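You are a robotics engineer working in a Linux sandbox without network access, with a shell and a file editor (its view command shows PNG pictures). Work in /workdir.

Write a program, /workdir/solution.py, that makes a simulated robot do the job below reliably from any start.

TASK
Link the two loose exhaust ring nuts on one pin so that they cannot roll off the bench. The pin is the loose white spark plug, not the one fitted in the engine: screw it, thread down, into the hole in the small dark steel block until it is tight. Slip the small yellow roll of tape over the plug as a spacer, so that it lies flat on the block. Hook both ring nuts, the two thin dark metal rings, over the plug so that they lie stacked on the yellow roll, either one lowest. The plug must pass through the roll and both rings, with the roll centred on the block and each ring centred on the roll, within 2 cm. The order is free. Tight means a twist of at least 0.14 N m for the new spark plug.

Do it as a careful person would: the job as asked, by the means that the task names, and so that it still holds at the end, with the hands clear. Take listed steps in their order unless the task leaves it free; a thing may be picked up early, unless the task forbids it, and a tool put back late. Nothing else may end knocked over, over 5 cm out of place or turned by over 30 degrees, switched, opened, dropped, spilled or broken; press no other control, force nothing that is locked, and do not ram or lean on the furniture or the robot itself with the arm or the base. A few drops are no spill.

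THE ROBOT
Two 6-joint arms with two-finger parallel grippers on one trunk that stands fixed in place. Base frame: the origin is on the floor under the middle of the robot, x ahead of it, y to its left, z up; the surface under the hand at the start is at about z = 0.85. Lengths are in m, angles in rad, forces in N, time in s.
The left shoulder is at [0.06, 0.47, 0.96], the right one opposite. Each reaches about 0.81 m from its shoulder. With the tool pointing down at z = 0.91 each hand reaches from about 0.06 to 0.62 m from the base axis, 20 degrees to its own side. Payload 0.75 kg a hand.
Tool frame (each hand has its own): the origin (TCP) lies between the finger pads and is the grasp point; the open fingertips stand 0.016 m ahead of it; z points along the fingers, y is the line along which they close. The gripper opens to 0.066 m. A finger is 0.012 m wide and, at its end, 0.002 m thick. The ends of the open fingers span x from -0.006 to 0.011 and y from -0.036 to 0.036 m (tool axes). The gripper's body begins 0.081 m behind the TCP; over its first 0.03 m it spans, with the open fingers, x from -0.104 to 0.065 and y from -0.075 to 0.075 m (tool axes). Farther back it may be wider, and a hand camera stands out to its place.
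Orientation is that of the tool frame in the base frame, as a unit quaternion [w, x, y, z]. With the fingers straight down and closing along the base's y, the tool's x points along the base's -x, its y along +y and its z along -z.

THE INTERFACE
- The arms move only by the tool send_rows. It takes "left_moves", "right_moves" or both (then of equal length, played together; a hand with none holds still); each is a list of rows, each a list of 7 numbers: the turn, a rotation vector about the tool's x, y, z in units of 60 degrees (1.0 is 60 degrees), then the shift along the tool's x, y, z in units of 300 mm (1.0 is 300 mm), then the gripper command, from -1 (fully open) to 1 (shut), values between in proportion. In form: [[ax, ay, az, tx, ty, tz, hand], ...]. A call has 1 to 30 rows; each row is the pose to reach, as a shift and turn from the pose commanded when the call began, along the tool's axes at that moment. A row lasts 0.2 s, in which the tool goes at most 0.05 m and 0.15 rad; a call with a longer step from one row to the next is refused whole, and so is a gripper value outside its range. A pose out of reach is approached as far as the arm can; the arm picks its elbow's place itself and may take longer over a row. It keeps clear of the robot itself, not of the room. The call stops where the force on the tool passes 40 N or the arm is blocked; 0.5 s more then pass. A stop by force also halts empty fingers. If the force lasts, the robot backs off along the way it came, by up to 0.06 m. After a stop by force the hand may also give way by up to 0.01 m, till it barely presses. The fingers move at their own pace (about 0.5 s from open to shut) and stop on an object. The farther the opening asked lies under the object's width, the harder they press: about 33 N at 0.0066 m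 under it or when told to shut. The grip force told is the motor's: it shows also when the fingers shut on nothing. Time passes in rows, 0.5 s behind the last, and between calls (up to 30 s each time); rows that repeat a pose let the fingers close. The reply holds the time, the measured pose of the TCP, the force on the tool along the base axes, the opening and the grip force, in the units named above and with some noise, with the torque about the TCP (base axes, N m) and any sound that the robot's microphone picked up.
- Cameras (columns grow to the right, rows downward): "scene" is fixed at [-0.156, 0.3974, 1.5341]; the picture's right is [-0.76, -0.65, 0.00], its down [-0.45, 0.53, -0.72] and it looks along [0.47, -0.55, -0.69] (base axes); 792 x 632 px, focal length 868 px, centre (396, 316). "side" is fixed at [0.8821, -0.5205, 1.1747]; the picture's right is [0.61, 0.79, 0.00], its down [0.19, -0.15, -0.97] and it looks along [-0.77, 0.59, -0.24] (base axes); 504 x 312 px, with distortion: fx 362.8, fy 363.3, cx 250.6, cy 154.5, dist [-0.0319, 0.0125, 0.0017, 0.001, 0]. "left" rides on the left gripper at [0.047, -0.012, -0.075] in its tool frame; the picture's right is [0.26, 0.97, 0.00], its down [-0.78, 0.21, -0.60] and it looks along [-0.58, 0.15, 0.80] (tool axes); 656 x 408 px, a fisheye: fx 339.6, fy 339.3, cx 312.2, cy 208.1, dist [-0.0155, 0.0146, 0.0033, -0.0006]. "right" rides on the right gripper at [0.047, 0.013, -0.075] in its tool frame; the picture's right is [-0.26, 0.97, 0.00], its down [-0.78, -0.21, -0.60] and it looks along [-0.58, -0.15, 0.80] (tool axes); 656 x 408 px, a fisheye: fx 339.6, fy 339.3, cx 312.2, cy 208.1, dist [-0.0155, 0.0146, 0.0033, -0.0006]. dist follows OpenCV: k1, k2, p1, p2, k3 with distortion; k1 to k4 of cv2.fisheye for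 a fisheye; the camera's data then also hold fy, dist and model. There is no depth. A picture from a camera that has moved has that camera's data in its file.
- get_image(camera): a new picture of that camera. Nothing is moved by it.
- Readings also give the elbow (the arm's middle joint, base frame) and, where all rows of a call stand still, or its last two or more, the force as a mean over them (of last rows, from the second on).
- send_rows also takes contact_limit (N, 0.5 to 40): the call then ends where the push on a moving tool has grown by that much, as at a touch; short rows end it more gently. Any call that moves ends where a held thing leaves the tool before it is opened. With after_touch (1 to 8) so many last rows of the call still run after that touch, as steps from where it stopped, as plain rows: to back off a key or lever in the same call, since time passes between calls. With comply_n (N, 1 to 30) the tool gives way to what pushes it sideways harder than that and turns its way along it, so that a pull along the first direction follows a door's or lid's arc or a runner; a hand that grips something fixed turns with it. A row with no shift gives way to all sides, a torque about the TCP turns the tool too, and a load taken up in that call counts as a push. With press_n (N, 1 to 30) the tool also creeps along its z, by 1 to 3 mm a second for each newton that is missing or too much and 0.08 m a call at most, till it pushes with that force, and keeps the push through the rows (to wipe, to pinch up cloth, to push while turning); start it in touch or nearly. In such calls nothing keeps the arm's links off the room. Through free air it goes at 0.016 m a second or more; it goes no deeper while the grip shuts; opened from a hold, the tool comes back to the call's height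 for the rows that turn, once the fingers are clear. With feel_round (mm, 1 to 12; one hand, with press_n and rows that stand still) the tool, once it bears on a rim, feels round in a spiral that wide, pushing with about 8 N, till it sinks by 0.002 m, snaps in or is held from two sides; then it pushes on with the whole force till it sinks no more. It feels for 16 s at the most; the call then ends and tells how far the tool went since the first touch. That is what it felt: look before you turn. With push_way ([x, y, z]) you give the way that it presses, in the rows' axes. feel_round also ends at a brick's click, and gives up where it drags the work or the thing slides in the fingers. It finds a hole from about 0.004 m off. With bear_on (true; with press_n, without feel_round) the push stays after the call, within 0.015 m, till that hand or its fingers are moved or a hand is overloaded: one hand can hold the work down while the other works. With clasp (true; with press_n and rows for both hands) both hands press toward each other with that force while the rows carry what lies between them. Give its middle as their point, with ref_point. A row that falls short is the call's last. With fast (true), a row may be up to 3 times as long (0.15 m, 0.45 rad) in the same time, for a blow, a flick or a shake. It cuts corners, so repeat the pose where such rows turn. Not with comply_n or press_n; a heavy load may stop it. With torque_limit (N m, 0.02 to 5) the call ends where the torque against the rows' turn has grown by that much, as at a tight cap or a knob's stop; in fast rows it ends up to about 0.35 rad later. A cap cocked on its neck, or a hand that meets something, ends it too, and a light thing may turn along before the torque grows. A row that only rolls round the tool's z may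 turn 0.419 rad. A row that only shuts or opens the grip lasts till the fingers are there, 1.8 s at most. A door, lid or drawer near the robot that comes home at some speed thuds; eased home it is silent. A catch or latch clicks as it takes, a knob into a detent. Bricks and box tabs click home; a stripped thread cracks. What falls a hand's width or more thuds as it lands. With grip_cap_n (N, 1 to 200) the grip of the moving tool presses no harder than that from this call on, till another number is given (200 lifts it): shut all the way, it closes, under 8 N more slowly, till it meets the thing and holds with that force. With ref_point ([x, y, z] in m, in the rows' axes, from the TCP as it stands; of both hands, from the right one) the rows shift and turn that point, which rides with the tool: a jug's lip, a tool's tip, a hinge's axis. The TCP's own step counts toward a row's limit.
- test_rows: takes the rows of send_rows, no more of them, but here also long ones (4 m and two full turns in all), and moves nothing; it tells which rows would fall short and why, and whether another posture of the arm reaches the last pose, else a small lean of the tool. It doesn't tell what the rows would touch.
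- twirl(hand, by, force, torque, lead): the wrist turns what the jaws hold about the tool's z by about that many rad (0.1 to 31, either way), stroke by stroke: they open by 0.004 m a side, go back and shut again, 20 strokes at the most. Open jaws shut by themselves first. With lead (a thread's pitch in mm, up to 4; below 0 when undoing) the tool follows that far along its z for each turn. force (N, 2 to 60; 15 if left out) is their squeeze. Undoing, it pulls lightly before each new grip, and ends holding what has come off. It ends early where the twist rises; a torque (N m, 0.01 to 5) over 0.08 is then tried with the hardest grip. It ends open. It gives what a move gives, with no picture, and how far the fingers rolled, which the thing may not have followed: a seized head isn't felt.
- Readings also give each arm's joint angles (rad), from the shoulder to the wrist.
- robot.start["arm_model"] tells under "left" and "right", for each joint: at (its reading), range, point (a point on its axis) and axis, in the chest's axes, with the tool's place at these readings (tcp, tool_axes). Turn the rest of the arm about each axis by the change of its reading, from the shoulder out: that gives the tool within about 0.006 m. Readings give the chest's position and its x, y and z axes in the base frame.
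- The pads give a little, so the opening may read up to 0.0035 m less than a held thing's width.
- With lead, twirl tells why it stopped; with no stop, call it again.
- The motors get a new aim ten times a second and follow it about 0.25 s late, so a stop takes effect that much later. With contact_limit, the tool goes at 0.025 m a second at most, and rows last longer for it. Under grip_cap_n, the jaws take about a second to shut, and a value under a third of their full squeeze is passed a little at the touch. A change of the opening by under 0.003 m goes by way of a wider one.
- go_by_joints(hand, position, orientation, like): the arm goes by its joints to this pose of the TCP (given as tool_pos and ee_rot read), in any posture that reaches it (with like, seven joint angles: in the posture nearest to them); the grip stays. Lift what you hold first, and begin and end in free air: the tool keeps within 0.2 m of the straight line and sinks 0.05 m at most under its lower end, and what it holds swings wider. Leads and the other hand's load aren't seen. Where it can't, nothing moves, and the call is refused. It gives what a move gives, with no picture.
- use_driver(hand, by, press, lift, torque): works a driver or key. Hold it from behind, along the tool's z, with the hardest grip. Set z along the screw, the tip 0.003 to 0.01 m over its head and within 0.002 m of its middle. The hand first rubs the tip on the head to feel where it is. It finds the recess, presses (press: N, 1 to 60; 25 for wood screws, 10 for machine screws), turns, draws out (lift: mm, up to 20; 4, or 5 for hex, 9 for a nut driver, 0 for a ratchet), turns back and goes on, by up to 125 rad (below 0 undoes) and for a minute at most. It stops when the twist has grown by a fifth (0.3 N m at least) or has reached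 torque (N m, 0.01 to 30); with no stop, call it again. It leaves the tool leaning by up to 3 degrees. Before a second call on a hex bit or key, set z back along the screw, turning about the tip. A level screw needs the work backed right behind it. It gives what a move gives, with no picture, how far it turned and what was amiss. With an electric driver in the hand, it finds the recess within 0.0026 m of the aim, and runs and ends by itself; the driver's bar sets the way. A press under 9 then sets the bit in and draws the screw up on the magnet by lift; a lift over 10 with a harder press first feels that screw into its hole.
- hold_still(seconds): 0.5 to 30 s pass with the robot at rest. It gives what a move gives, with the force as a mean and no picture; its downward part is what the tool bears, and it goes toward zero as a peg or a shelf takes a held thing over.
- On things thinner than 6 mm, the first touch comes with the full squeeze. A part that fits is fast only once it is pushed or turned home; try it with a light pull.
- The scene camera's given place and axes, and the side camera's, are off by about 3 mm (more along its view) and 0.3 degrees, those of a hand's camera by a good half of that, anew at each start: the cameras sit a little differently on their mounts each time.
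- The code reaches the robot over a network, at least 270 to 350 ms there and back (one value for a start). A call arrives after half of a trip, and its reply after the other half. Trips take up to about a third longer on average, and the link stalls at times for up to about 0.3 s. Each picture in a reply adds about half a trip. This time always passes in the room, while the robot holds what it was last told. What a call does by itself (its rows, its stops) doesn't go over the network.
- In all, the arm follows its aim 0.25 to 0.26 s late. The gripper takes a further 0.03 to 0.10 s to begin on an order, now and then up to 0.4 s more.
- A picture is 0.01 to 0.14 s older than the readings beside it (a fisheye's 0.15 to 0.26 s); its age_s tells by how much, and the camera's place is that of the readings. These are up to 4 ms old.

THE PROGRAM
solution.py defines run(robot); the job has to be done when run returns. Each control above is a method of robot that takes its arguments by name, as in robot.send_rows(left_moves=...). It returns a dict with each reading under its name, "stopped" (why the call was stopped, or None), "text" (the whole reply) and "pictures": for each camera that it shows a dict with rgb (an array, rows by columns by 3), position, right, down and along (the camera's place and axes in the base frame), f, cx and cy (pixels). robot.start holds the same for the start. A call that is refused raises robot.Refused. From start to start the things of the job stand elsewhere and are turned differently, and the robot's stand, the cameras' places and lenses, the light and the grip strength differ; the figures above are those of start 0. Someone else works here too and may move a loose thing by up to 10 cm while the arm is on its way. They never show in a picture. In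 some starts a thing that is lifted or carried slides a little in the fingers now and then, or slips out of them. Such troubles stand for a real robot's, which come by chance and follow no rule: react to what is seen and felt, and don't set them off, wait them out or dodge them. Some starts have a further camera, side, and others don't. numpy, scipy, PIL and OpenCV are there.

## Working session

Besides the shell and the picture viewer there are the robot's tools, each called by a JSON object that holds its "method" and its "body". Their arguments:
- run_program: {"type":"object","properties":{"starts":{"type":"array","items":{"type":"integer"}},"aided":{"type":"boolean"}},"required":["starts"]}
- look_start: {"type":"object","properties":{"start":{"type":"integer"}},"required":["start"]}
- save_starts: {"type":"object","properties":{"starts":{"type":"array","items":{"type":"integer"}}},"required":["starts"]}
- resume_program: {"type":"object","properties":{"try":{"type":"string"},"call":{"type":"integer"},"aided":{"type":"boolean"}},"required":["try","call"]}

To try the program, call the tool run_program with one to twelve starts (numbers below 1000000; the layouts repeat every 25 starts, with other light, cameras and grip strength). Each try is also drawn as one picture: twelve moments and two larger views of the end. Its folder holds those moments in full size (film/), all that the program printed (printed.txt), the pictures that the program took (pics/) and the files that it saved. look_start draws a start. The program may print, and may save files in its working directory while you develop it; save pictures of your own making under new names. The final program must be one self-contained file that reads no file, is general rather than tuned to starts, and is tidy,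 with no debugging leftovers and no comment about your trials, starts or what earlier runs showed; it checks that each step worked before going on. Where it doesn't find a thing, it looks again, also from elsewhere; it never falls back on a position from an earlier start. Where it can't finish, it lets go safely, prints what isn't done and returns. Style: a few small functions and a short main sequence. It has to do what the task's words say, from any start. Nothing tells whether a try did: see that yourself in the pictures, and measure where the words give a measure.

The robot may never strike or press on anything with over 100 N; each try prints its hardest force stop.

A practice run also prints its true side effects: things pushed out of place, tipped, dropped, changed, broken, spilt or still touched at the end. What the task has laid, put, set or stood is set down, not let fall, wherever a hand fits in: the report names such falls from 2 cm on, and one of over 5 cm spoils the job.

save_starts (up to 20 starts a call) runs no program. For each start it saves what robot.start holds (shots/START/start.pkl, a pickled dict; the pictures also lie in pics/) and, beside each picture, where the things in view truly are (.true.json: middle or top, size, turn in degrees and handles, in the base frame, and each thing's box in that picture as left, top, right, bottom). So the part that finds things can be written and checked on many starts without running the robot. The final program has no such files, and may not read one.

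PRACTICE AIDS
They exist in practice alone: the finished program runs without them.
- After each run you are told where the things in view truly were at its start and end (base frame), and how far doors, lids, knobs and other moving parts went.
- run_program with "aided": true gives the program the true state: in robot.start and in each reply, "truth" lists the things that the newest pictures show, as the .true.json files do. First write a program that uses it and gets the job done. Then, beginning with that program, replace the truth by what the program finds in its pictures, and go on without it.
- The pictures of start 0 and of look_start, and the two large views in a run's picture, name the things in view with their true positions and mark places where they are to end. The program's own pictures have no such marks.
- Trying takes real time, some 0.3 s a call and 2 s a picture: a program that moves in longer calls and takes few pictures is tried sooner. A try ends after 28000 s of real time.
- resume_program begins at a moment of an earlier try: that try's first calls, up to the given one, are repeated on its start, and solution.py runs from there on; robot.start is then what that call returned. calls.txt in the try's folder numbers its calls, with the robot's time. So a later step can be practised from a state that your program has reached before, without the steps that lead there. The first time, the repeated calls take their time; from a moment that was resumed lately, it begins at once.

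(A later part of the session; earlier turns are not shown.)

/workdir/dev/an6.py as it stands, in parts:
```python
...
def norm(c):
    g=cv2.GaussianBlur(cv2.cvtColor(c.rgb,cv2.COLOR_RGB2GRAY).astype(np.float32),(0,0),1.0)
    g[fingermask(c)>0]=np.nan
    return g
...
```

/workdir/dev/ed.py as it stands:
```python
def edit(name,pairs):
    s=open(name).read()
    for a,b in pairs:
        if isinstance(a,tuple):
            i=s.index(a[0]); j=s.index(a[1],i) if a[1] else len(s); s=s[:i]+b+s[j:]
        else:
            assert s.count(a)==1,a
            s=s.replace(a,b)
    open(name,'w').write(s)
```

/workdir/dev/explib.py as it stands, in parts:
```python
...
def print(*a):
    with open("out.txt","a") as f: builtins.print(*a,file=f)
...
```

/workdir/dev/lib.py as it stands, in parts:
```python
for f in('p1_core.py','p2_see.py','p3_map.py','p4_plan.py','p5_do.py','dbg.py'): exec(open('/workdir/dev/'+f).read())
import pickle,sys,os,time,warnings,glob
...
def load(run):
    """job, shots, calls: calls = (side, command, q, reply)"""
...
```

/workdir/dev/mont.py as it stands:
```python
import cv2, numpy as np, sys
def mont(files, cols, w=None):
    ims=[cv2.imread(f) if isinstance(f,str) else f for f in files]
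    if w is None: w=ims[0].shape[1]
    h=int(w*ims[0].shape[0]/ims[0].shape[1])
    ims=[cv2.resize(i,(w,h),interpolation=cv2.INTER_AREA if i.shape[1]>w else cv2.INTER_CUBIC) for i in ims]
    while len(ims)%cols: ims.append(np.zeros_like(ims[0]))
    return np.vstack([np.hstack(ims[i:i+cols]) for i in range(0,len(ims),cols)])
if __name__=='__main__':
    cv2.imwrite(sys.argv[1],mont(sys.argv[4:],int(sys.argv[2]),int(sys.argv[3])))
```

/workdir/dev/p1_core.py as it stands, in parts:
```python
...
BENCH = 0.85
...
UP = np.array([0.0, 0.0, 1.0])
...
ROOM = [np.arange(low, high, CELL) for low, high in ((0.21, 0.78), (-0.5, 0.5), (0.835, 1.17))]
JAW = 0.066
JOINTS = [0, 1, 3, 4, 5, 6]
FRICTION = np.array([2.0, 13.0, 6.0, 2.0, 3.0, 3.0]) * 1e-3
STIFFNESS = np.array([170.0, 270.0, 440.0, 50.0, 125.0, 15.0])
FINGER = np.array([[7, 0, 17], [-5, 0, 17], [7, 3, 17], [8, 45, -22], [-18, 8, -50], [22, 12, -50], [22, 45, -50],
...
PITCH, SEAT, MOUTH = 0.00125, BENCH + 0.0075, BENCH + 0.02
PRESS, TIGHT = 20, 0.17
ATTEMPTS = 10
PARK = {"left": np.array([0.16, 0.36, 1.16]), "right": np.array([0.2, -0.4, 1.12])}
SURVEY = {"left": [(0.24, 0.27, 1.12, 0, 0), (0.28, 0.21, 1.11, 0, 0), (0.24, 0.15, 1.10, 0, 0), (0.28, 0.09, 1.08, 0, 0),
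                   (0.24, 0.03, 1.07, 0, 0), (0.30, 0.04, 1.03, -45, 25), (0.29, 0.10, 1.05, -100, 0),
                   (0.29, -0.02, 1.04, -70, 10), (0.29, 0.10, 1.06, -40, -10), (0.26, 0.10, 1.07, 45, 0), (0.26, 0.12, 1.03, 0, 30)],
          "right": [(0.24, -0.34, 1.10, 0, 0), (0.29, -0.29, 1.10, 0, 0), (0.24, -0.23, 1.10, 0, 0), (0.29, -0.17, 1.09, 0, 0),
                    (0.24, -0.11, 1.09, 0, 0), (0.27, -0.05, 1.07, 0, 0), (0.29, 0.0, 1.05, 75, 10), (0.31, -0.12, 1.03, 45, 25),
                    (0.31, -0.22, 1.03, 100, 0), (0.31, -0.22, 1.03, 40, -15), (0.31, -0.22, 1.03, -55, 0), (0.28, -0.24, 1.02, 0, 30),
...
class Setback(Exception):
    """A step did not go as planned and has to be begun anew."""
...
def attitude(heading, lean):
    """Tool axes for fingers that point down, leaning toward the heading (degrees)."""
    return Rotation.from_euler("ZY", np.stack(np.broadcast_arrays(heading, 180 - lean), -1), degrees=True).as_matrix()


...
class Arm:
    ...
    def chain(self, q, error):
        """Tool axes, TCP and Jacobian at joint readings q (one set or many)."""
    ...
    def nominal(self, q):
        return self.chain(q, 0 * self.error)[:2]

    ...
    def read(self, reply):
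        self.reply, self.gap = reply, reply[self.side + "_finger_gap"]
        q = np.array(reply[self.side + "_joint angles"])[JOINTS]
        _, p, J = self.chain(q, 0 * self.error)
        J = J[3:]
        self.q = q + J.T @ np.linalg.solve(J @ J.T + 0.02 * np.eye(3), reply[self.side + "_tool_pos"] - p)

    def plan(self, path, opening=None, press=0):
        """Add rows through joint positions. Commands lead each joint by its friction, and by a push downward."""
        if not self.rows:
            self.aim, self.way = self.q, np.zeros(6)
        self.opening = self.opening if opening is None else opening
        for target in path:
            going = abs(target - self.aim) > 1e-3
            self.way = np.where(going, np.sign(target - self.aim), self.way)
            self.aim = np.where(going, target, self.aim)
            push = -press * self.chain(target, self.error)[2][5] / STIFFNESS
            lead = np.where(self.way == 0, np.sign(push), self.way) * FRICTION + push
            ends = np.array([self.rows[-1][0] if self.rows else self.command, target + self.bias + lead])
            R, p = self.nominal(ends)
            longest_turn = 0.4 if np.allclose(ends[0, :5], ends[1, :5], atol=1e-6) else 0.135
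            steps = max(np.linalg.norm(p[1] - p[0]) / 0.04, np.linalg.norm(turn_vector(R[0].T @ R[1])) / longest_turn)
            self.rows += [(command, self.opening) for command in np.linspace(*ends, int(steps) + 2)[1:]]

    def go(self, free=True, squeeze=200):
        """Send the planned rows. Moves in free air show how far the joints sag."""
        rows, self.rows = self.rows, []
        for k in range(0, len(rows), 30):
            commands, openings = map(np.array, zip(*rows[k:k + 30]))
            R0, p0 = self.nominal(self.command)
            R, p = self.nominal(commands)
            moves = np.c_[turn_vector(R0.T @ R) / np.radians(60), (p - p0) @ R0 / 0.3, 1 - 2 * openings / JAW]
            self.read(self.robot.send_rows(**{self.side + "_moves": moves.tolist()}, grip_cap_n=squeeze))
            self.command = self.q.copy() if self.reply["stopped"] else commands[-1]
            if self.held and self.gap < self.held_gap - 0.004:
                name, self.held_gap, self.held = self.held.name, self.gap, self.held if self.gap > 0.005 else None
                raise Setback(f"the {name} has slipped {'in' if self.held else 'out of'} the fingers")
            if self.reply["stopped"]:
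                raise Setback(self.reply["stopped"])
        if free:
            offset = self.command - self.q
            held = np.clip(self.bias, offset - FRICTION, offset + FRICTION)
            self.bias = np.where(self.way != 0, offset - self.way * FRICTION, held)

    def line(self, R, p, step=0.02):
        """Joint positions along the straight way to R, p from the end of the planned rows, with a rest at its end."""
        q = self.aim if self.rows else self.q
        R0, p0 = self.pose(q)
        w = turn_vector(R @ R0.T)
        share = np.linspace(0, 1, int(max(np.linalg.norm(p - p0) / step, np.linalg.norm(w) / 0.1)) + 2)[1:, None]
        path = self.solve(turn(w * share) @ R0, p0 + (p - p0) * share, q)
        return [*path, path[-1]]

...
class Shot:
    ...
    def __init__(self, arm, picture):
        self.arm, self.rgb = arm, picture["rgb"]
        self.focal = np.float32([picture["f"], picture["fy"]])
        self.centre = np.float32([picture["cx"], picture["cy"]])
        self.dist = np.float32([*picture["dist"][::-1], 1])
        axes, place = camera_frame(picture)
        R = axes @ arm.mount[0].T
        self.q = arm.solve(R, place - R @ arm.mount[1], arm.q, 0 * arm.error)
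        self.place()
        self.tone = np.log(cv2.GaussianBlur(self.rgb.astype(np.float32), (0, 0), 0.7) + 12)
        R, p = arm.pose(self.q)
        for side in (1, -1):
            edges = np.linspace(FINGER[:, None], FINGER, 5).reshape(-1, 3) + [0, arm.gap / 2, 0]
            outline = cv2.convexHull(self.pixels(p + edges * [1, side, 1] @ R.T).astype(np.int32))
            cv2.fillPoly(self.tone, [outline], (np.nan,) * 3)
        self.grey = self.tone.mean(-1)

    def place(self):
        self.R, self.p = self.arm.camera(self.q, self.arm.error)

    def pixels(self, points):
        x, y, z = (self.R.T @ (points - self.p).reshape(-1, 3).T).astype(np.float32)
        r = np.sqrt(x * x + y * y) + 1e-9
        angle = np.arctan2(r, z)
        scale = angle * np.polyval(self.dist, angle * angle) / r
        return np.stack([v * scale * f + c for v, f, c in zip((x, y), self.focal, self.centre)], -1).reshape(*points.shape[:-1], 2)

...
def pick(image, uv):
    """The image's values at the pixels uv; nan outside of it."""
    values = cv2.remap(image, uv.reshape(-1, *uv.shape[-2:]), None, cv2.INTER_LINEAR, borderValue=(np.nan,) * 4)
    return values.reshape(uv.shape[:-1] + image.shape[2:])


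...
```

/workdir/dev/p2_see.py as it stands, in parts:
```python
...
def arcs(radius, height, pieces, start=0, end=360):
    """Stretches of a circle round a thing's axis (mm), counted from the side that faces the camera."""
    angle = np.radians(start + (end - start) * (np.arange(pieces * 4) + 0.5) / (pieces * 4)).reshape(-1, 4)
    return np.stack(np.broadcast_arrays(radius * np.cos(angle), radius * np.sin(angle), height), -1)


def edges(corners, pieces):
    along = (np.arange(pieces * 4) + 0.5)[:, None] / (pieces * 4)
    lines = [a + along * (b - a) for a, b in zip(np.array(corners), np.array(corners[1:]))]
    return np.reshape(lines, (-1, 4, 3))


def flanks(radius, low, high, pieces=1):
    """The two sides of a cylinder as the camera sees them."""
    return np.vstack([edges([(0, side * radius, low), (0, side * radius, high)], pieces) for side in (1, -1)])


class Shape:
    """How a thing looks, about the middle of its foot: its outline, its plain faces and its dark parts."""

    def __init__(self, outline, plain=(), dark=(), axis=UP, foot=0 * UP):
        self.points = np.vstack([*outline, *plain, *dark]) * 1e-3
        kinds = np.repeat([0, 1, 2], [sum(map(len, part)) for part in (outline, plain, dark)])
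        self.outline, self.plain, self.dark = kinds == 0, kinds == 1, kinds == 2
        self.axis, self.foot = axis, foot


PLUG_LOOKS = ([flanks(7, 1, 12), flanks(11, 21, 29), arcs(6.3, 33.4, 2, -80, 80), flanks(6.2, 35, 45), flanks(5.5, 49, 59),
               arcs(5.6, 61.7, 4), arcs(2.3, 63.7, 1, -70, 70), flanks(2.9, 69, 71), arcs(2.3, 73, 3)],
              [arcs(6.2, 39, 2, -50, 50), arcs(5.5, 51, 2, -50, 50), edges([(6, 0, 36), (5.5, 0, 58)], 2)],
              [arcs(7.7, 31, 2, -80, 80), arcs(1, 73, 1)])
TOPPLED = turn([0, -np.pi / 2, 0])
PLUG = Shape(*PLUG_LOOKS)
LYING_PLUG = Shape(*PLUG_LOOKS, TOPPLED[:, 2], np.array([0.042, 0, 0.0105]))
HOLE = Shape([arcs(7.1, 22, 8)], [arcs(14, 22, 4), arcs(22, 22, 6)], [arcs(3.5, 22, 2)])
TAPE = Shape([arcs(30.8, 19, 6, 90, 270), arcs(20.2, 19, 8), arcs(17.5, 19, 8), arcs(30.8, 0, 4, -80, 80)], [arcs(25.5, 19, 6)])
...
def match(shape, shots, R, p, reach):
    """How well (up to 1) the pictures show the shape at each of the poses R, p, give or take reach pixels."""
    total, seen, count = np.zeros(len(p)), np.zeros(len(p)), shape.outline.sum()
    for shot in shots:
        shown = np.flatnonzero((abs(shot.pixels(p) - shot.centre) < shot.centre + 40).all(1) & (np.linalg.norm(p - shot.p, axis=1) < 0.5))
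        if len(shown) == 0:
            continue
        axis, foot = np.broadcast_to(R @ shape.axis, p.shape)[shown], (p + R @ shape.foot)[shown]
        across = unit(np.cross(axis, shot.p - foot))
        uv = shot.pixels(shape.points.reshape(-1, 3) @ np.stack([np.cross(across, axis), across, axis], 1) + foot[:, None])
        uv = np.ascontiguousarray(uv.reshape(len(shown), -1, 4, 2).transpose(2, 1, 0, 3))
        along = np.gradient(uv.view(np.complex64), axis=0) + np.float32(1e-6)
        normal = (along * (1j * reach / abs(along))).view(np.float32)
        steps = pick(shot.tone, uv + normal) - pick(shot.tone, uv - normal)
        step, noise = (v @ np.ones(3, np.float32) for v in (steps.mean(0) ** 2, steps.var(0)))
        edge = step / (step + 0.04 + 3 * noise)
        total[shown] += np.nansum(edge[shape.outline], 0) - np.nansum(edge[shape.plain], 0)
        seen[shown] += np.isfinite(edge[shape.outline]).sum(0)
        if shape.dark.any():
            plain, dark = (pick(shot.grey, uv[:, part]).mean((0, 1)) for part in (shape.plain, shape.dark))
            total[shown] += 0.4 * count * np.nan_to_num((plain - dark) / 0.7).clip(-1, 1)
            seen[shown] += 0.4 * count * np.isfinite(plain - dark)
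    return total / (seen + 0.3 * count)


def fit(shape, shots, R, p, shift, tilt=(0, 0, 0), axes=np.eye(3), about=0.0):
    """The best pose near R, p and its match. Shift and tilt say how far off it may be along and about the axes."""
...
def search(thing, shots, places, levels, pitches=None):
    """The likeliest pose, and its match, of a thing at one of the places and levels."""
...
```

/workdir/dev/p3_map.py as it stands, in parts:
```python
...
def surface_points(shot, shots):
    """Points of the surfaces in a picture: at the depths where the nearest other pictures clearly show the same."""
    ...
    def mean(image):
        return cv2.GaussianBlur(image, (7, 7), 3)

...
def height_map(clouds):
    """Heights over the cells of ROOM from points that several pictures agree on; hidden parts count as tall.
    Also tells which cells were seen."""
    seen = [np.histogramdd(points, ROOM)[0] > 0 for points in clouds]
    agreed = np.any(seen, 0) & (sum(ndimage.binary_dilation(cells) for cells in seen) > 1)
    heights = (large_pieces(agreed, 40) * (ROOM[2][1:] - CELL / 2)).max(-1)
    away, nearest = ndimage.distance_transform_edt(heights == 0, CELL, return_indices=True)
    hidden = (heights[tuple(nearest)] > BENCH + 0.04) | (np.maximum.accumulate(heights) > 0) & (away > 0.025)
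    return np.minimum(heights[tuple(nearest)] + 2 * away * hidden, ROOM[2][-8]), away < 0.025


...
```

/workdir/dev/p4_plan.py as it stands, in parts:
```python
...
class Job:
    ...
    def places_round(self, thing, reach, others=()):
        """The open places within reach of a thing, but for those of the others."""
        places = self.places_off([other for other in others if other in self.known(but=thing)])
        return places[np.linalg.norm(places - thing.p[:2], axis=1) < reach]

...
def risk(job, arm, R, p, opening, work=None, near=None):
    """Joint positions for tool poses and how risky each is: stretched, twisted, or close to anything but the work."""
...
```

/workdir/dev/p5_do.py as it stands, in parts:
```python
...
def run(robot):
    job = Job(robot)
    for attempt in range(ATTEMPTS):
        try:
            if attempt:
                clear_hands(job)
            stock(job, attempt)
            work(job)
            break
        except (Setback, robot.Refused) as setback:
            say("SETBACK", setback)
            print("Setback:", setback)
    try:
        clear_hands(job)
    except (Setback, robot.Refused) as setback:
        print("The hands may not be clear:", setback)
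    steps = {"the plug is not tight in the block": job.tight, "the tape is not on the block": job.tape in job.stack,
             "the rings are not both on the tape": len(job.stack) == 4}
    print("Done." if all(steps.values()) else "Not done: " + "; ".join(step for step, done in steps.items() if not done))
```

View /tmp/a.png

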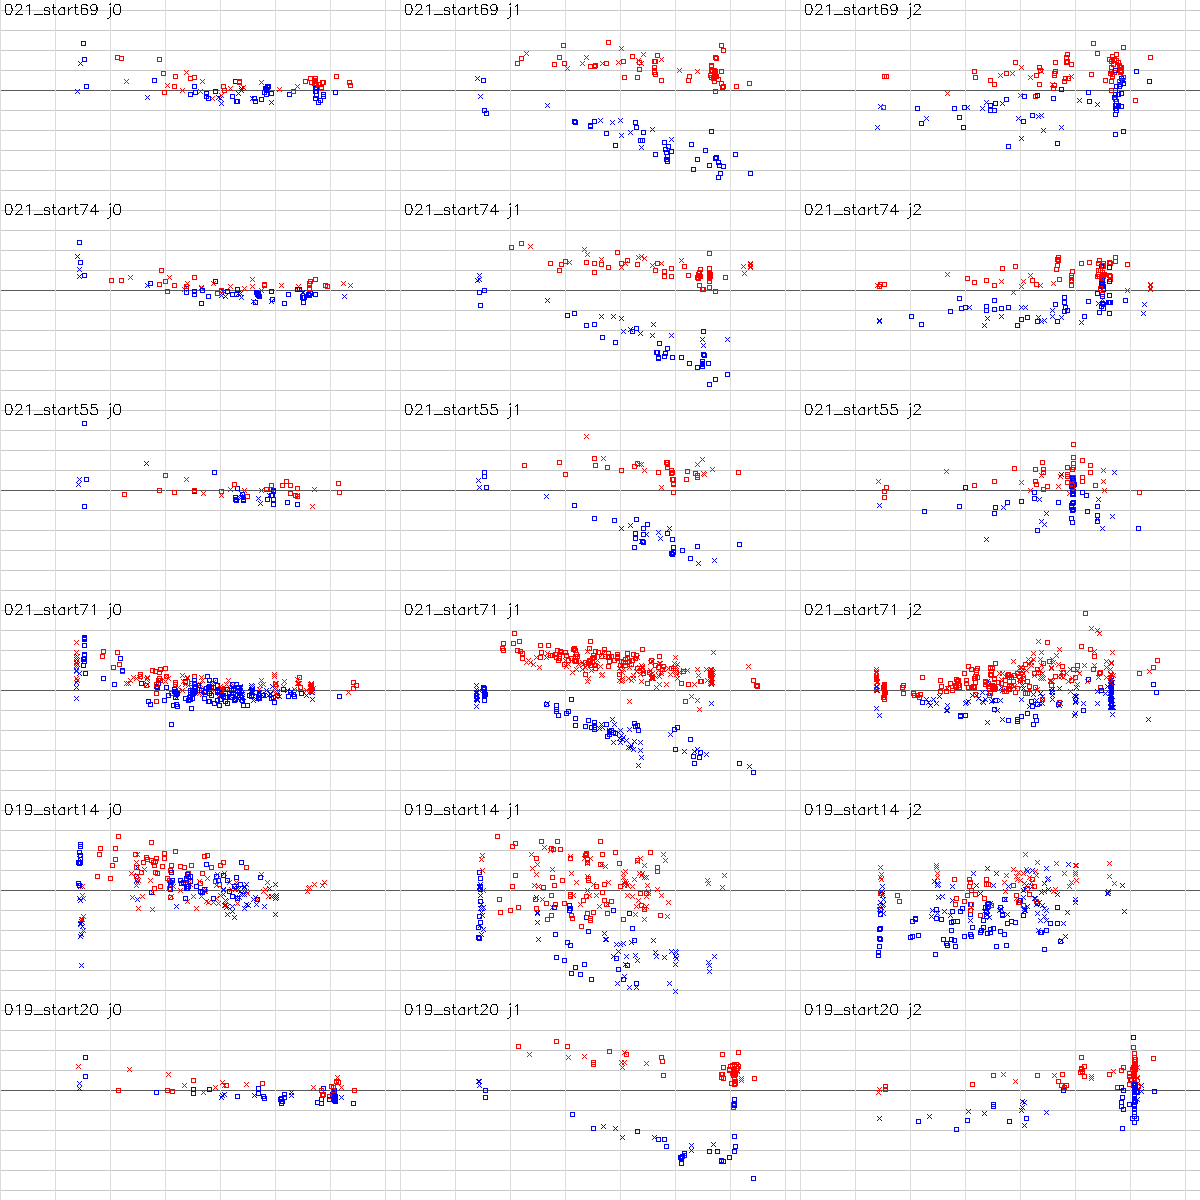

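```bash
cd /workdir/dev; cat > fr3.py <<'E'
import pickle,numpy as np
from scipy.optimize import least_squares
np.set_printoptions(suppress=True,precision=1,linewidth=200)
D=pickle.load(open('fr.pkl','rb'))
good=['021_start69','021_start74','021_start55','021_start71','019_start20','020_start0','020_start12','020_start6','020_start9','019_start6','019_start9','019_start12']
for j in range(6):
    print('joint',j)
    for r in good+['ALL']:
        X=[d for rr in (good if r=='ALL' else [r]) for d in D[rr] if not d['stopped'] and d['way'][j]!=0 and abs(d['q'][j]-d['q0'][j])>0.003 and d['rest'] and d['p'][2]>0.9 and np.linalg.norm((d['p']-d['sh'])[:2])>0.25 and d['way'][j]*(d['q'][j]-d['q0'][j])>0 and (j==5 or abs(d['q'][5]-d['q0'][5])<0.8)]
        w=np.array([d['way'][j] for d in X]); L=np.array([d['J'][5,j] for d in X]); o=np.array([d['off'][j] for d in X])*1e3
        A=np.c_[np.ones(len(X)),L,w,w*abs(L)]
        x=least_squares(lambda x:np.r_[A@x-o,x*0.02],np.zeros(4),loss='soft_l1',f_scale=2).x
        if r=='ALL' or j in(1,2): print('  ',r,len(X),x,'mad %.1f'%np.median(abs(A@x-o)),'L',np.percentile(L*100,[5,50,95]),'fr at med %.1f'%(x[2]+x[3]*np.median(abs(L))))
E
python3 fr3.py
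```

```text
joint 0
   ALL 693 [-0.5  0.   2.2  0. ] mad 2.4 L [0. 0. 0.] fr at med 2.2
joint 1
   021_start69 82 [17.4 54.1  5.9 28.3] mad 2.9 L [-58.6 -46.7 -29.8] fr at med 19.1
   021_start74 80 [21.9 65.  -0.4 42.2] mad 2.7 L [-59.6 -49.3 -29.4] fr at med 20.4
   021_start55 55 [22.1 63.7 -2.1 41.8] mad 2.7 L [-56.8 -49.4 -30.4] fr at med 18.6
   021_start71 170 [19.4 59.3  8.5 20.8] mad 2.3 L [-56.9 -39.9 -26.8] fr at med 16.8
   019_start20 47 [19.2 52.4 13.3 14.2] mad 2.4 L [-61.5 -58.5 -30.5] fr at med 21.6
   020_start0 27 [ 8.5 32.6 20.9 -9.1] mad 1.9 L [-42.9 -40.7 -40. ] fr at med 17.2
   020_start12 28 [ -8.2   2.9  24.4 -16.1] mad 1.5 L [-43.1 -41.7 -41.1] fr at med 17.7
   020_start6 24 [-7.4  8.  18.5 -4.3] mad 1.5 L [-46.3 -46.1 -45.9] fr at med 16.6
   020_start9 27 [ 46.9 113.7   0.6  39.9] mad 1.9 L [-48.1 -46.7 -45.1] fr at med 19.2
   019_start6 84 [18.9 47.3 -0.7 41. ] mad 2.9 L [-53.9 -46.6 -28.1] fr at med 18.4
   019_start9 122 [22.  63.9  1.2 40.6] mad 3.3 L [-49.9 -38.2 -27. ] fr at med 16.7
   019_start12 123 [ 9.2 33.3 14.4  0.7] mad 2.8 L [-50.2 -37.8 -26.6] fr at med 14.6
   ALL 869 [17.1 52.9  6.  27.2] mad 3.2 L [-59.1 -43.4 -27.7] fr at med 17.8
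joint 2
   021_start69 90 [-24.9 -78.9  27.4 -60.5] mad 4.3 L [-39.5 -35.2 -29.2] fr at med 6.1
   021_start74 99 [ -8.6 -26.2  21.7 -44.4] mad 3.7 L [-38.7 -32.2 -29.2] fr at med 7.4
   021_start55 64 [ 30.6 100.4  -3.   34.5] mad 3.8 L [-37.9 -29.9 -29. ] fr at med 7.3
   021_start71 134 [-0.9 -3.6  6.9 -2.2] mad 3.8 L [-38.7 -32.7 -26.1] fr at med 6.2
   019_start20 62 [ -7.7 -24.5  19.7 -35.5] mad 4.4 L [-41.3 -36.8 -29.6] fr at med 6.6
   020_start0 15 [ -39.1 -107.7   41.8 -105.3] mad 1.1 L [-34.  -33.3 -32.7] fr at med 6.7
   020_start12 27 [16.6 51.1 -8.4 50.7] mad 2.3 L [-31.2 -30.8 -30.3] fr at med 7.3
   020_start6 35 [-22.  -85.   36.2 -90.2] mad 2.6 L [-30.2 -29.5 -29.3] fr at med 9.7
   020_start9 29 [ -8.4 -14.8  23.7 -60.9] mad 2.5 L [-32.7 -31.9 -31.5] fr at med 4.3
   019_start6 88 [-14.8 -46.1  30.1 -69.9] mad 3.4 L [-38.8 -31.9 -29.7] fr at med 7.8
   019_start9 122 [-27.1 -81.2  25.5 -56.9] mad 4.7 L [-37.8 -30.  -29.6] fr at med 8.4
   019_start12 123 [ -7.1 -18.6  28.3 -62.1] mad 4.2 L [-37.4 -29.5 -29.1] fr at med 9.9
   ALL 888 [ -8.3 -25.2  17.9 -32.3] mad 4.1 L [-38.5 -31.3 -29.1] fr at med 7.8
joint 3
   ALL 646 [-1.2 -4.9  0.9 -6.6] mad 3.9 L [-9.5 -0.5  5.5] fr at med 0.8
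joint 4
   ALL 859 [-0.6 26.5  3.3 -4.9] mad 3.3 L [-11.4  -1.8   0.5] fr at med 3.2
joint 5
   ALL 1337 [-0.1 -1.8  3.7 -1.4] mad 3.3 L [-0. -0.  0.] fr at med 3.7
```

```bash
cd /workdir/dev; cat > an72.py <<'E'
exec(open('lib.py').read())
for run in ['021_start71','021_start69','021_start74','021_start55','021_start51']:
    job,shots,calls=load(run)
    print(run)
    for arm in job.arms:
        arm.held=None
        P=np.array(SURVEY[arm.side]); R=attitude(P[:,3],P[:,4])
        print(arm.side,np.round(risk(job,arm,R,P[:,:3],JAW)[1]), np.round(risk(job,arm,attitude(0,0)[None],PARK[arm.side][None],JAW)[1]))
    H=((job.room==0)*ROOM[2][1:]).max(-1)
    im=cv2.applyColorMap((np.clip((H-0.85)/0.3,0,1)*255).astype(np.uint8)[::-1,::-1],cv2.COLORMAP_JET)
    cv2.imwrite('/tmp/h_%s.png'%run[-2:],cv2.resize(im,None,fx=3,fy=3,interpolation=0))
cv2.imwrite('/tmp/a.png',mont([cv2.imread('/tmp/h_%s.png'%r) for r in (71,69,74,55,51)],2,501))
E
python3 an72.py; grep -n "travel\|SETBACK" ../runs/021_start71/out.txt | head -30
```

```text
021_start71
left [ 0.  0.  0.  0. 22.  3.  1. 30.  0.  1.  1.] [0.]
right [ 4.  1. 28.  8. 18. 39. 23. 34. 36. 18. 24. 48.  7.  0.] [0.]
021_start69
left [0. 0. 0. 0. 1. 0. 0. 1. 0. 1. 1.] [0.]
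right [0. 0. 0. 0. 1. 1. 0. 0. 0. 0. 1. 1. 0. 0.] [0.]
021_start74
left [0. 0. 0. 0. 1. 0. 0. 1. 0. 2. 1.] [0.]
right [0. 0. 0. 0. 1. 1. 0. 0. 0. 0. 1. 1. 0. 0.] [0.]
021_start55
left [0. 0. 0. 0. 1. 0. 0. 1. 0. 1. 1.] [0.]
right [0. 0. 0. 0. 1. 1. 1. 0. 0. 0. 1. 1. 0. 0.] [0.]
021_start51
left [0. 0. 0. 0. 1. 0. 0. 1. 0. 1. 1.] [0.]
right [0. 0. 0. 0. 1. 1. 0. 0. 0. 0. 1. 1. 0. 0.] [0.]
22:  travel left bow 3 risk 8.5
185:SETBACK the tape does not lie on the stack
186:  travel left bow 4 risk 23.4
187:  travel left bow 5 risk 23.7
188:  travel left bow 2 risk 33.7
189:  travel left bow 4 risk 34.0
190:  travel right bow 4 risk 36.6
191:  travel right bow 4 risk 43.9
192:  travel right bow 4 risk 42.4
193:  travel right bow 4 risk 38.8
194:  travel right bow 4 risk 44.3
195:  travel right bow 4 risk 56.2
196:  travel right bow 1 risk 56.5
197:  travel right bow 5 risk 68.3
198:  travel right bow 5 risk 70.5
199:  travel right bow 5 risk 54.2
200:  travel right bow 5 risk 76.0
201:  travel right bow 5 risk 87.4
202:  travel right bow 5 risk 84.4
203:  travel right bow 1 risk 10.6
213:SETBACK the tape does not lie on the stack
214:  travel left bow 2 risk 64.6
215:  travel left bow 5 risk 59.9
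216:  travel left bow 5 risk 29.3
217:  travel left bow 1 risk 86.8
218:  travel left bow 4 risk 87.3
219:  travel right bow 1 risk 12.3
220:  travel right bow 1 risk 15.7
221:  travel right bow 1 risk 62.2
222:  travel right bow 4 risk 62.8
```

View /tmp/a.png

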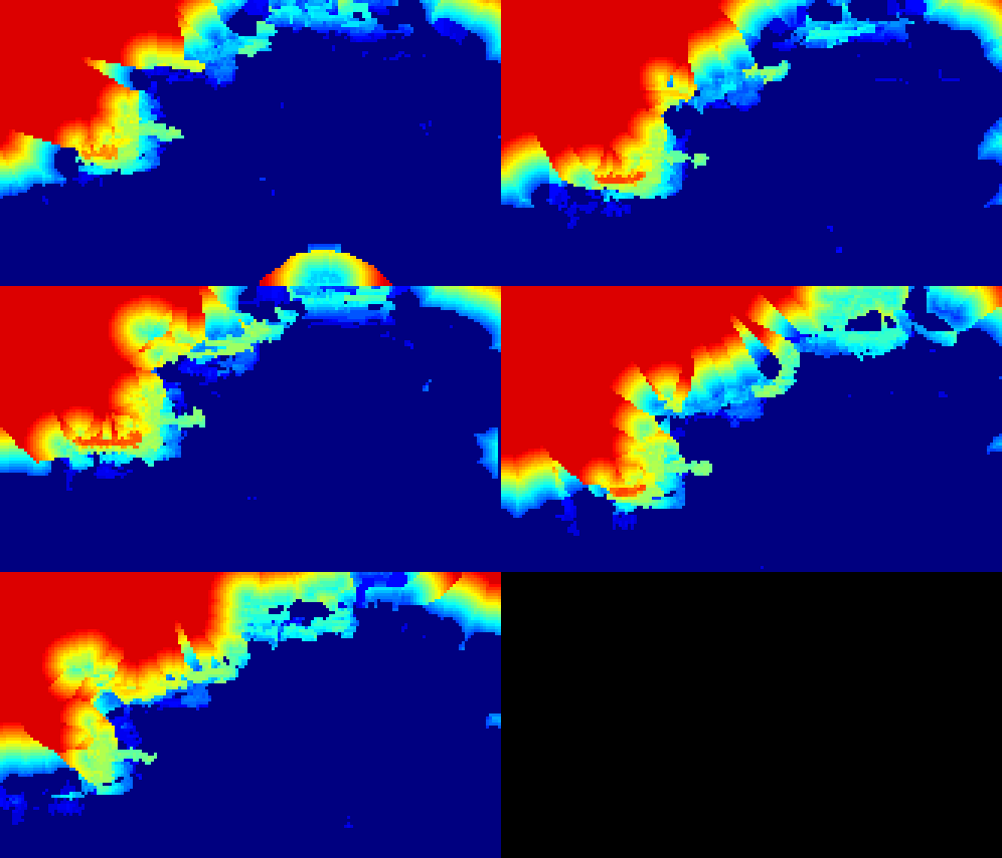

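```bash
cd /workdir/dev; cat > an73.py <<'E'
exec(open('lib.py').read())
for run in ['021_start71','021_start69','021_start74','021_start55','021_start51']:
    job,shots,calls=load(run); S=shots[:25]
    c=[surface_points(s,S) for s in S]; pickle.dump(c,open('hm/%s.pkl'%run,'wb'))
    if run.endswith('71'):
        ims=[]
        for s,p in zip(S,c):
            m=(p[:,0]<0.29)&(p[:,0]>0.21)&(p[:,2]>0.88)&(abs(p[:,1]+0.15)<0.08)
            if m.sum()>15:
                print(s.call,m.sum(),p[m].mean(0),p[m].std(0)); im=s.rgb[...,::-1].copy()
                for u in s.pixels(p[m]): cv2.circle(im,tuple(int(v) for v in u),1,(0,0,255),-1)
                ims.append(im)
        cv2.imwrite('/tmp/a.png',mont(ims[:6],3,430))
E
time python3 an73.py
```

```text
17 23 [ 0.2511 -0.1002  0.9537] [0.0259 0.0279 0.0082]
26 126 [ 0.2293 -0.1541  0.9416] [0.0087 0.0192 0.0112]
28 160 [ 0.2652 -0.1911  0.991 ] [0.0031 0.0357 0.0041]
30 208 [ 0.2271 -0.14    0.9461] [0.0074 0.0201 0.0022]
32 273 [ 0.2601 -0.1517  1.0095] [0.0058 0.0404 0.0313]
34 73 [ 0.2719 -0.1433  1.0396] [0.0079 0.0078 0.0123]
36 35 [ 0.2245 -0.0918  1.0366] [0.0107 0.0104 0.0136]
46 31 [ 0.2639 -0.1978  1.0043] [0.0085 0.0065 0.0207]
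real	1m14.653s
user	1m13.011s
sys	0m1.782s
```

View /tmp/a.png

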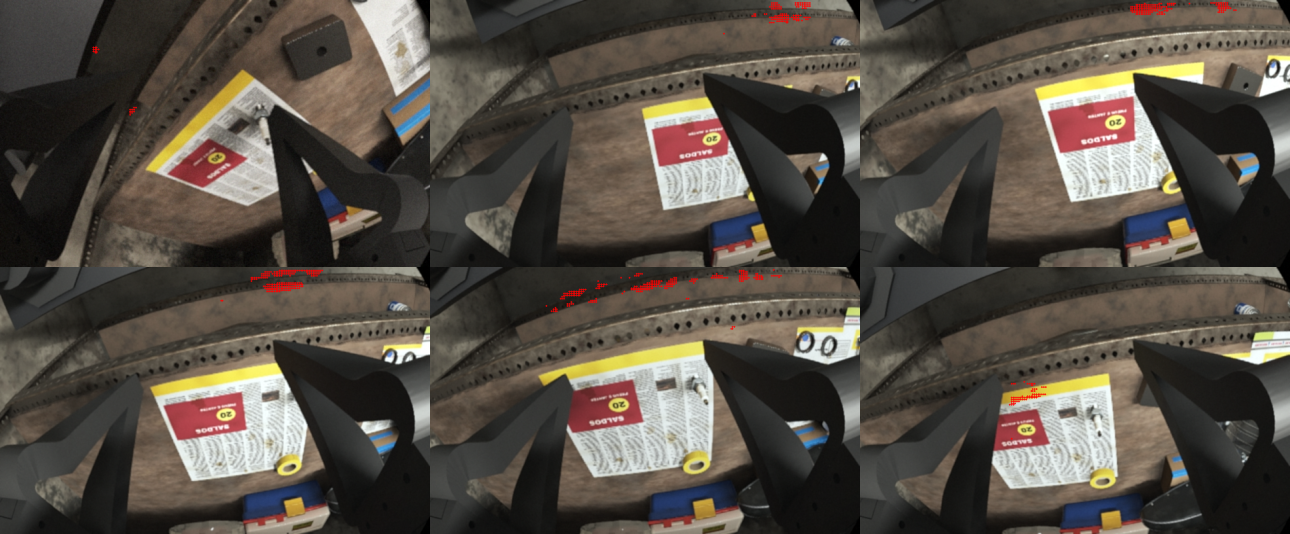

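```bash
cd /workdir/dev; cat > an74.py <<'E'
exec(open('lib.py').read())
ims=[]
for run in ['021_start71','021_start69','021_start74','021_start55','021_start51','019_start20']:
    job,shots,calls=load(run)
    s=[s for s in shots if 0.017<s.gap<0.023][0]
    im=(255*(s.rgb[...,::-1]/255)**0.8).astype(np.uint8).copy()
    R,p,sc=fit(HOLE,[s],np.eye(3),job.block.p,(0.003,0.003,0))
    f=search(job.block,[s],job.places_round(job.block,0.12),[BENCH])
    for pp,col in((p,(0,0,255)),(f[1],(0,255,0))):
        cv2.circle(im,tuple(int(v) for v in s.pixels(pp+0.022*UP)),3,col,-1)
    cv2.putText(im,'%s %.2f %.2f'%(run,sc,f[2]),(5,20),0,0.6,(0,0,255),2); ims.append(im)
cv2.imwrite('/tmp/a.png',mont(ims,3,480))
E
python3 an74.py
```

```text
Traceback (most recent call last):
  File "/workdir/dev/an74.py", line 8, in <module>
    f=search(job.block,[s],job.places_round(job.block,0.12),[BENCH])
                           ~~~~~~~~~~~~~~~~^^^^^^^^^^^^^^^^
  File "<string>", line 46, in places_round
  File "<string>", line 42, in places_off
TypeError: only integer scalar arrays can be converted to a scalar index
```

View /tmp/a.png

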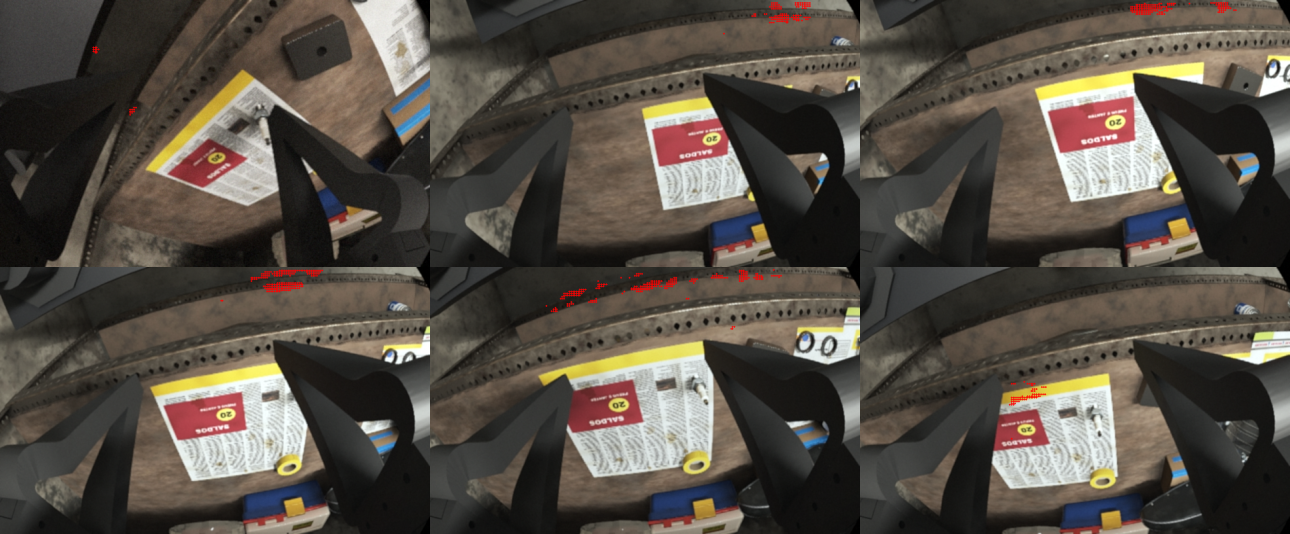

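```bash
cd /workdir/dev; sed -i "s/,'019_start20'//" an74.py; python3 an74.py
```

```text
(no output)
```

View /tmp/a.png

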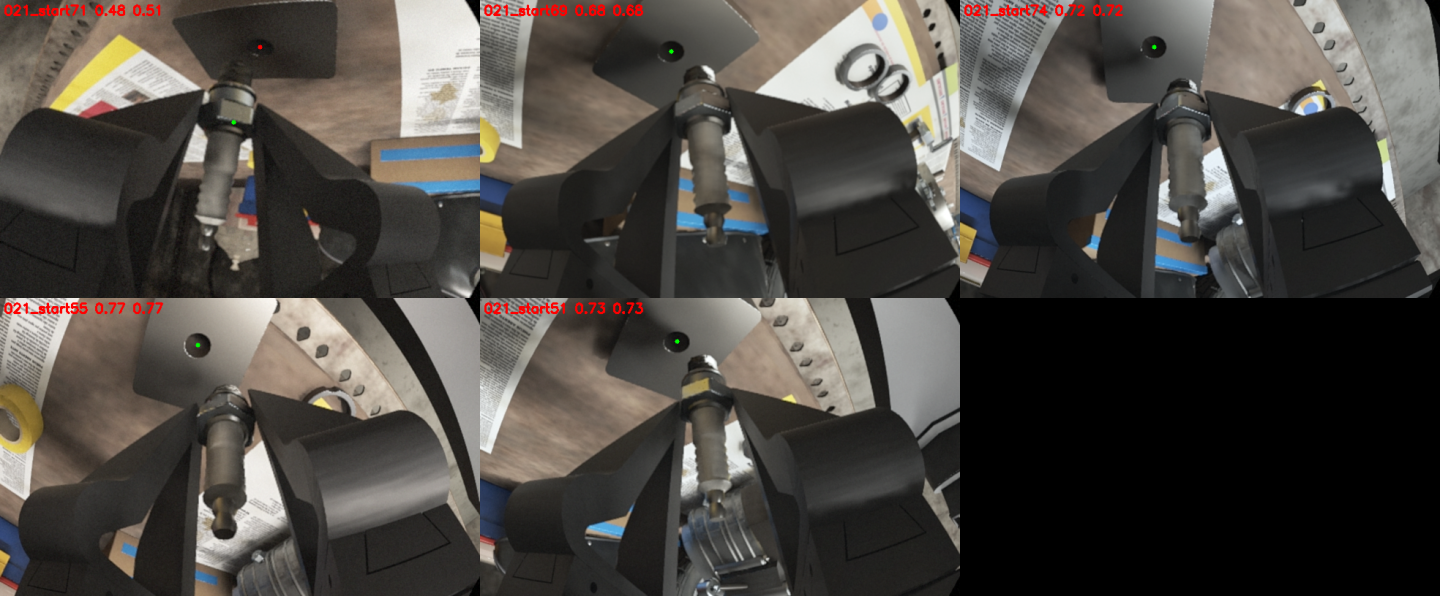

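```bash
cd /workdir/runs; for d in 015* 016* 017* 018* 019* 020* 021*; do echo "$d: $(cat $d/printed.txt $d/out.txt 2>/dev/null | grep -i 'setback' | sed 's/.*ETBACK//; s/Setback://' | uniq | cut -c1-70 | head -4 | tr '\n' ';')"; done; grep -il "leaves\|left the" */calls.txt
```

```text
015_start0: 
015_start12: 
015_start14: 
015_start20: 
015_start6: 
015_start9: 
016_start0:     raise Setback("the hand is held up");<run_path>. the hand is held up;    raise Setback("the hand is held up");<run_path>. the hand is held up;
016_start12:     raise Setback("the plug is not in the block");<run_path>. the plug is not in the block;    raise Setback("the plug is not in the block");<run_path>. the plug is not in the block;
016_start3:     raise Setback("the plug is not in the block");<run_path>. the plug is not in the block;    raise Setback("the plug is not in the block");<run_path>. the plug is not in the block;
016_start6:     raise Setback(self.reply["stopped"]);<run_path>. stopped in row 5 (right hand): the held thing left the too;    raise Setback(self.reply["stopped"]);<run_path>. stopped in row 5 (right hand): the held thing left the too;
017_start3: 
018_start0: 
018_start3: 
019_start0:  the block is not where it was; the fingers have missed the plug's flats; the block is not where it was; the fingers have missed the plug's flats;
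019_start12:  the hand is held up; no hand can safely take the fallen plug; the hand is held up; no hand can safely take the fallen plug;
019_start14:  the block is not where it was; no hand can safely take the fallen plug; stopped in row 24 (left hand): the force on the tool passed its limit; stopped in row 17 (left hand): the force on the tool passed its limit;
019_start20:  the fingers have missed the plug's flats;
019_start6:  stopped in row 3 (right hand): the force on the tool passed its limit; no hand can safely turn the plug; the fingers have missed the ring; stopped in row 3 (right hand): the force on the tool passed its limit;
019_start9:  the block is not where it was; no hand can safely take the fallen plug; no hand can safely take the plug; no hand can safely take the fallen plug;
020_start0: 
020_start12: 
020_start6: 
020_start9: 
021_start51:  the hand is held up; stopped in row 9 (left hand): the force on the tool passed its limit ; stopped in row 2 (left hand): the force on the tool passed its limit ; stopped in row 3 (left hand): the force on the tool passed its limit ;
021_start55: 
021_start69:  the plug has not found the hole;
021_start71:  the tape does not lie on the stack;
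021_start74:  the plug has not found the hole;
```

```bash
cd /workdir/dev; for f in p1_core p2_see p3_map p4_plan p5_do; do cp $f.py $f.v21; done; cat > e7.py <<'E'
from ed import edit
edit('p1_core.py',[
("FRICTION = np.array([2.0, 13.0, 6.0, 2.0, 3.0, 3.0]) * 1e-3\n",
 "FRICTION = np.array([2.0, 5.0, 7.0, 2.0, 3.0, 3.0]) * 1e-3\nFRICTION_PER_REACH, SAG_PER_REACH = np.outer([0.028, 0.055], np.eye(6)[1])\n"),
("PRESS, TIGHT = 20, 0.17","PRESS, TIGHT = 15, 0.17"),
(("    def plan(self, path","            R, p = self.nominal(ends)"),
'''    def slack(self, q):
        """How far each joint sags at q, how far friction lets it trail, and how far it yields to a newton from below."""
        reach = -self.chain(q, self.error)[2][5]
        return SAG_PER_REACH * reach, FRICTION + FRICTION_PER_REACH * abs(reach), reach / STIFFNESS

    def plan(self, path, opening=None, press=0):
        """Add rows through joint positions. Commands lead each joint by its slack, and by a push downward."""
        if not self.rows:
            self.aim, self.way = self.q, np.zeros(6)
        self.opening = self.opening if opening is None else opening
        for target in path:
            going = abs(target - self.aim) > 1e-3
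            self.way = np.where(going, np.sign(target - self.aim), self.way)
            self.aim = np.where(going, target, self.aim)
            sag, friction, give = self.slack(target)
            lead = np.where(self.way == 0, np.sign(press * give), self.way) * friction + press * give - sag + self.bias
            ends = np.array([self.rows[-1][0] if self.rows else self.command, np.clip(target + lead, *(self.range + [0.02, -0.02]).T)])
'''),
("Moves in free air show how far the joints sag.","Moves in free air show what else the joints are off by."),
('''            self.command = self.q.copy() if self.reply["stopped"] else commands[-1]
''','''            fault = self.reply["stopped"] or abs(commands[-1] - self.q).max() > 0.15 and "the arm has not followed"
            self.command = self.q.copy() if fault else commands[-1]
'''),
(('''            if self.reply["stopped"]:
                raise''',"    def line("),'''            if fault:
                raise Setback(fault)
        if free:
            sag, friction, _ = self.slack(self.q)
            offset = self.command - self.q + sag
            self.bias = np.where(self.way != 0, offset - self.way * friction, np.clip(self.bias, offset - friction, offset + friction))

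'''),
(('''            outline = cv2.convexHull''',"    def place("),'''            self.blank(p + edges * [1, side, 1] @ R.T)

    def blank(self, points):
        """Leave out the part of the picture that the points span."""
        cv2.fillPoly(self.tone, [cv2.convexHull(self.pixels(points).astype(np.int32))], (np.nan,) * 3)
        self.grey = self.tone.mean(-1)

'''),
])
edit('p2_see.py',[
(("class Shape:","TOPPLED ="),'''class Shape:
    """How a thing looks, about the middle of its foot: its outline, its plain faces, its light and its dark parts."""

    def __init__(self, outline, plain=(), light=(), dark=(), axis=UP, foot=0 * UP):
        self.points = np.vstack([*outline, *plain, *light, *dark]) * 1e-3
        kinds = np.repeat(range(4), [sum(map(len, part)) for part in (outline, plain, light, dark)])
        self.outline, self.plain, self.light, self.dark = (kinds == k for k in range(4))
        self.axis, self.foot = axis, foot


PLUG_LOOKS = ([flanks(7, 1, 12), flanks(11, 21, 29), arcs(6.3, 33.4, 2, -80, 80), flanks(6.2, 35, 45), flanks(5.5, 49, 59),
               arcs(2.3, 63.7, 1, -70, 70), flanks(2.9, 69, 71), arcs(2.3, 73, 3)],
              [],
              [arcs(6.2, 39, 1, -50, 50), arcs(5.5, 51, 1, -50, 50), arcs(4.2, 62.5, 1, -90, -30), arcs(4.2, 62.5, 1, 30, 90)],
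              [arcs(7.5, 32, 2, -70, 70), arcs(10.5, 25, 2, -60, 60), edges([(2.5, 0, 65), (2.5, 0, 71)], 1), arcs(1, 73, 1)])
'''),
("HOLE = Shape([arcs(7.1, 22, 8)], [arcs(14, 22, 4), arcs(22, 22, 6)], [arcs(3.5, 22, 2)])",
 "HOLE = Shape([arcs(7.1, 22, 8)], [arcs(14, 22, 4), arcs(22, 22, 6)], [arcs(14, 22, 4)], [arcs(3.5, 22, 2)])"),
(("            plain, dark = (pick","    return total /"),'''            light, dark = (pick(shot.grey, uv[:, part]).mean((0, 1)) for part in (shape.light, shape.dark))
            total[shown] += 0.25 * count * np.nan_to_num((light - dark) / 0.7).clip(-1, 1)
            seen[shown] += 0.25 * count * np.isfinite(light - dark)
'''),
])
edit('p3_map.py',[
('''    away, nearest = ndimage''','''    heights[:np.argmax((abs(heights - BENCH) < 0.01).mean(1) > 0.15)] = 0
    away, nearest = ndimage'''),
('''    """Heights over the cells of ROOM from points that several pictures agree on; hidden parts count as tall.
    Also tells which cells were seen."""''','''    """Heights over the cells of ROOM, from the bench's edge on, by the points that several pictures agree on.
    Hidden parts count as tall. Also tells which cells were seen."""'''),
])
E
python3 e7.py; cat > an75.py <<'E'
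exec(open('lib.py').read())
ims=[]
for f in sorted(glob.glob('hm/021*')):
    H,seen=height_map(pickle.load(open(f,'rb')))
    ims.append(cv2.resize(cv2.applyColorMap((np.clip((H-0.84)/0.3,0,1)*255).astype(np.uint8)[::-1,::-1],cv2.COLORMAP_JET)//(2-seen[::-1,::-1,None]).astype(np.uint8),None,fx=2,fy=2,interpolation=0))
cv2.imwrite('/tmp/a.png',mont(ims,3,334))
E
python3 an75.py; cat an42.py | head -30; ls hm
```

```text
exec(open('lib.py').read())
def surveys(shots):
    out=[];i=0
    while i<len(shots):
        s=shots[i:i+21]
        if len(s)==21 and all(x.arm.side=='left' for x in s[:10]) and all(x.arm.side=='right' for x in s[10:]) and all(x.p[2]>1.05 for x in s): out.append(s); i+=21
        else: i+=1
    return out
if __name__=='__main__':
  for run in sys.argv[1:]:
    job,shots,calls=load(run)
    for S in surveys(shots)[:3]:
        for a in job.arms: a.error=0*a.error
        for s in S: s.place()
        marks=[bench_marks(s) for s in S]
        n=np.zeros((21,21),int)
        for i in range(21):
            for j in range(i): n[i,j]=len(common_marks(marks[i],marks[j])[0])
        print(run,S[0].call,'marks',[len(m[0]) for m in marks],'LL',(n[:10,:10]>0).sum(),'RR',(n[10:,10:]>0).sum(),'LR',(n[10:,:10]>0).sum(),n[10:,:10].sum())
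015_start0.pkl
015_start12.pkl
015_start14.pkl
015_start20.pkl
015_start6.pkl
015_start9.pkl
021_start51.pkl
021_start55.pkl
021_start69.pkl
021_start71.pkl
021_start74.pkl
```

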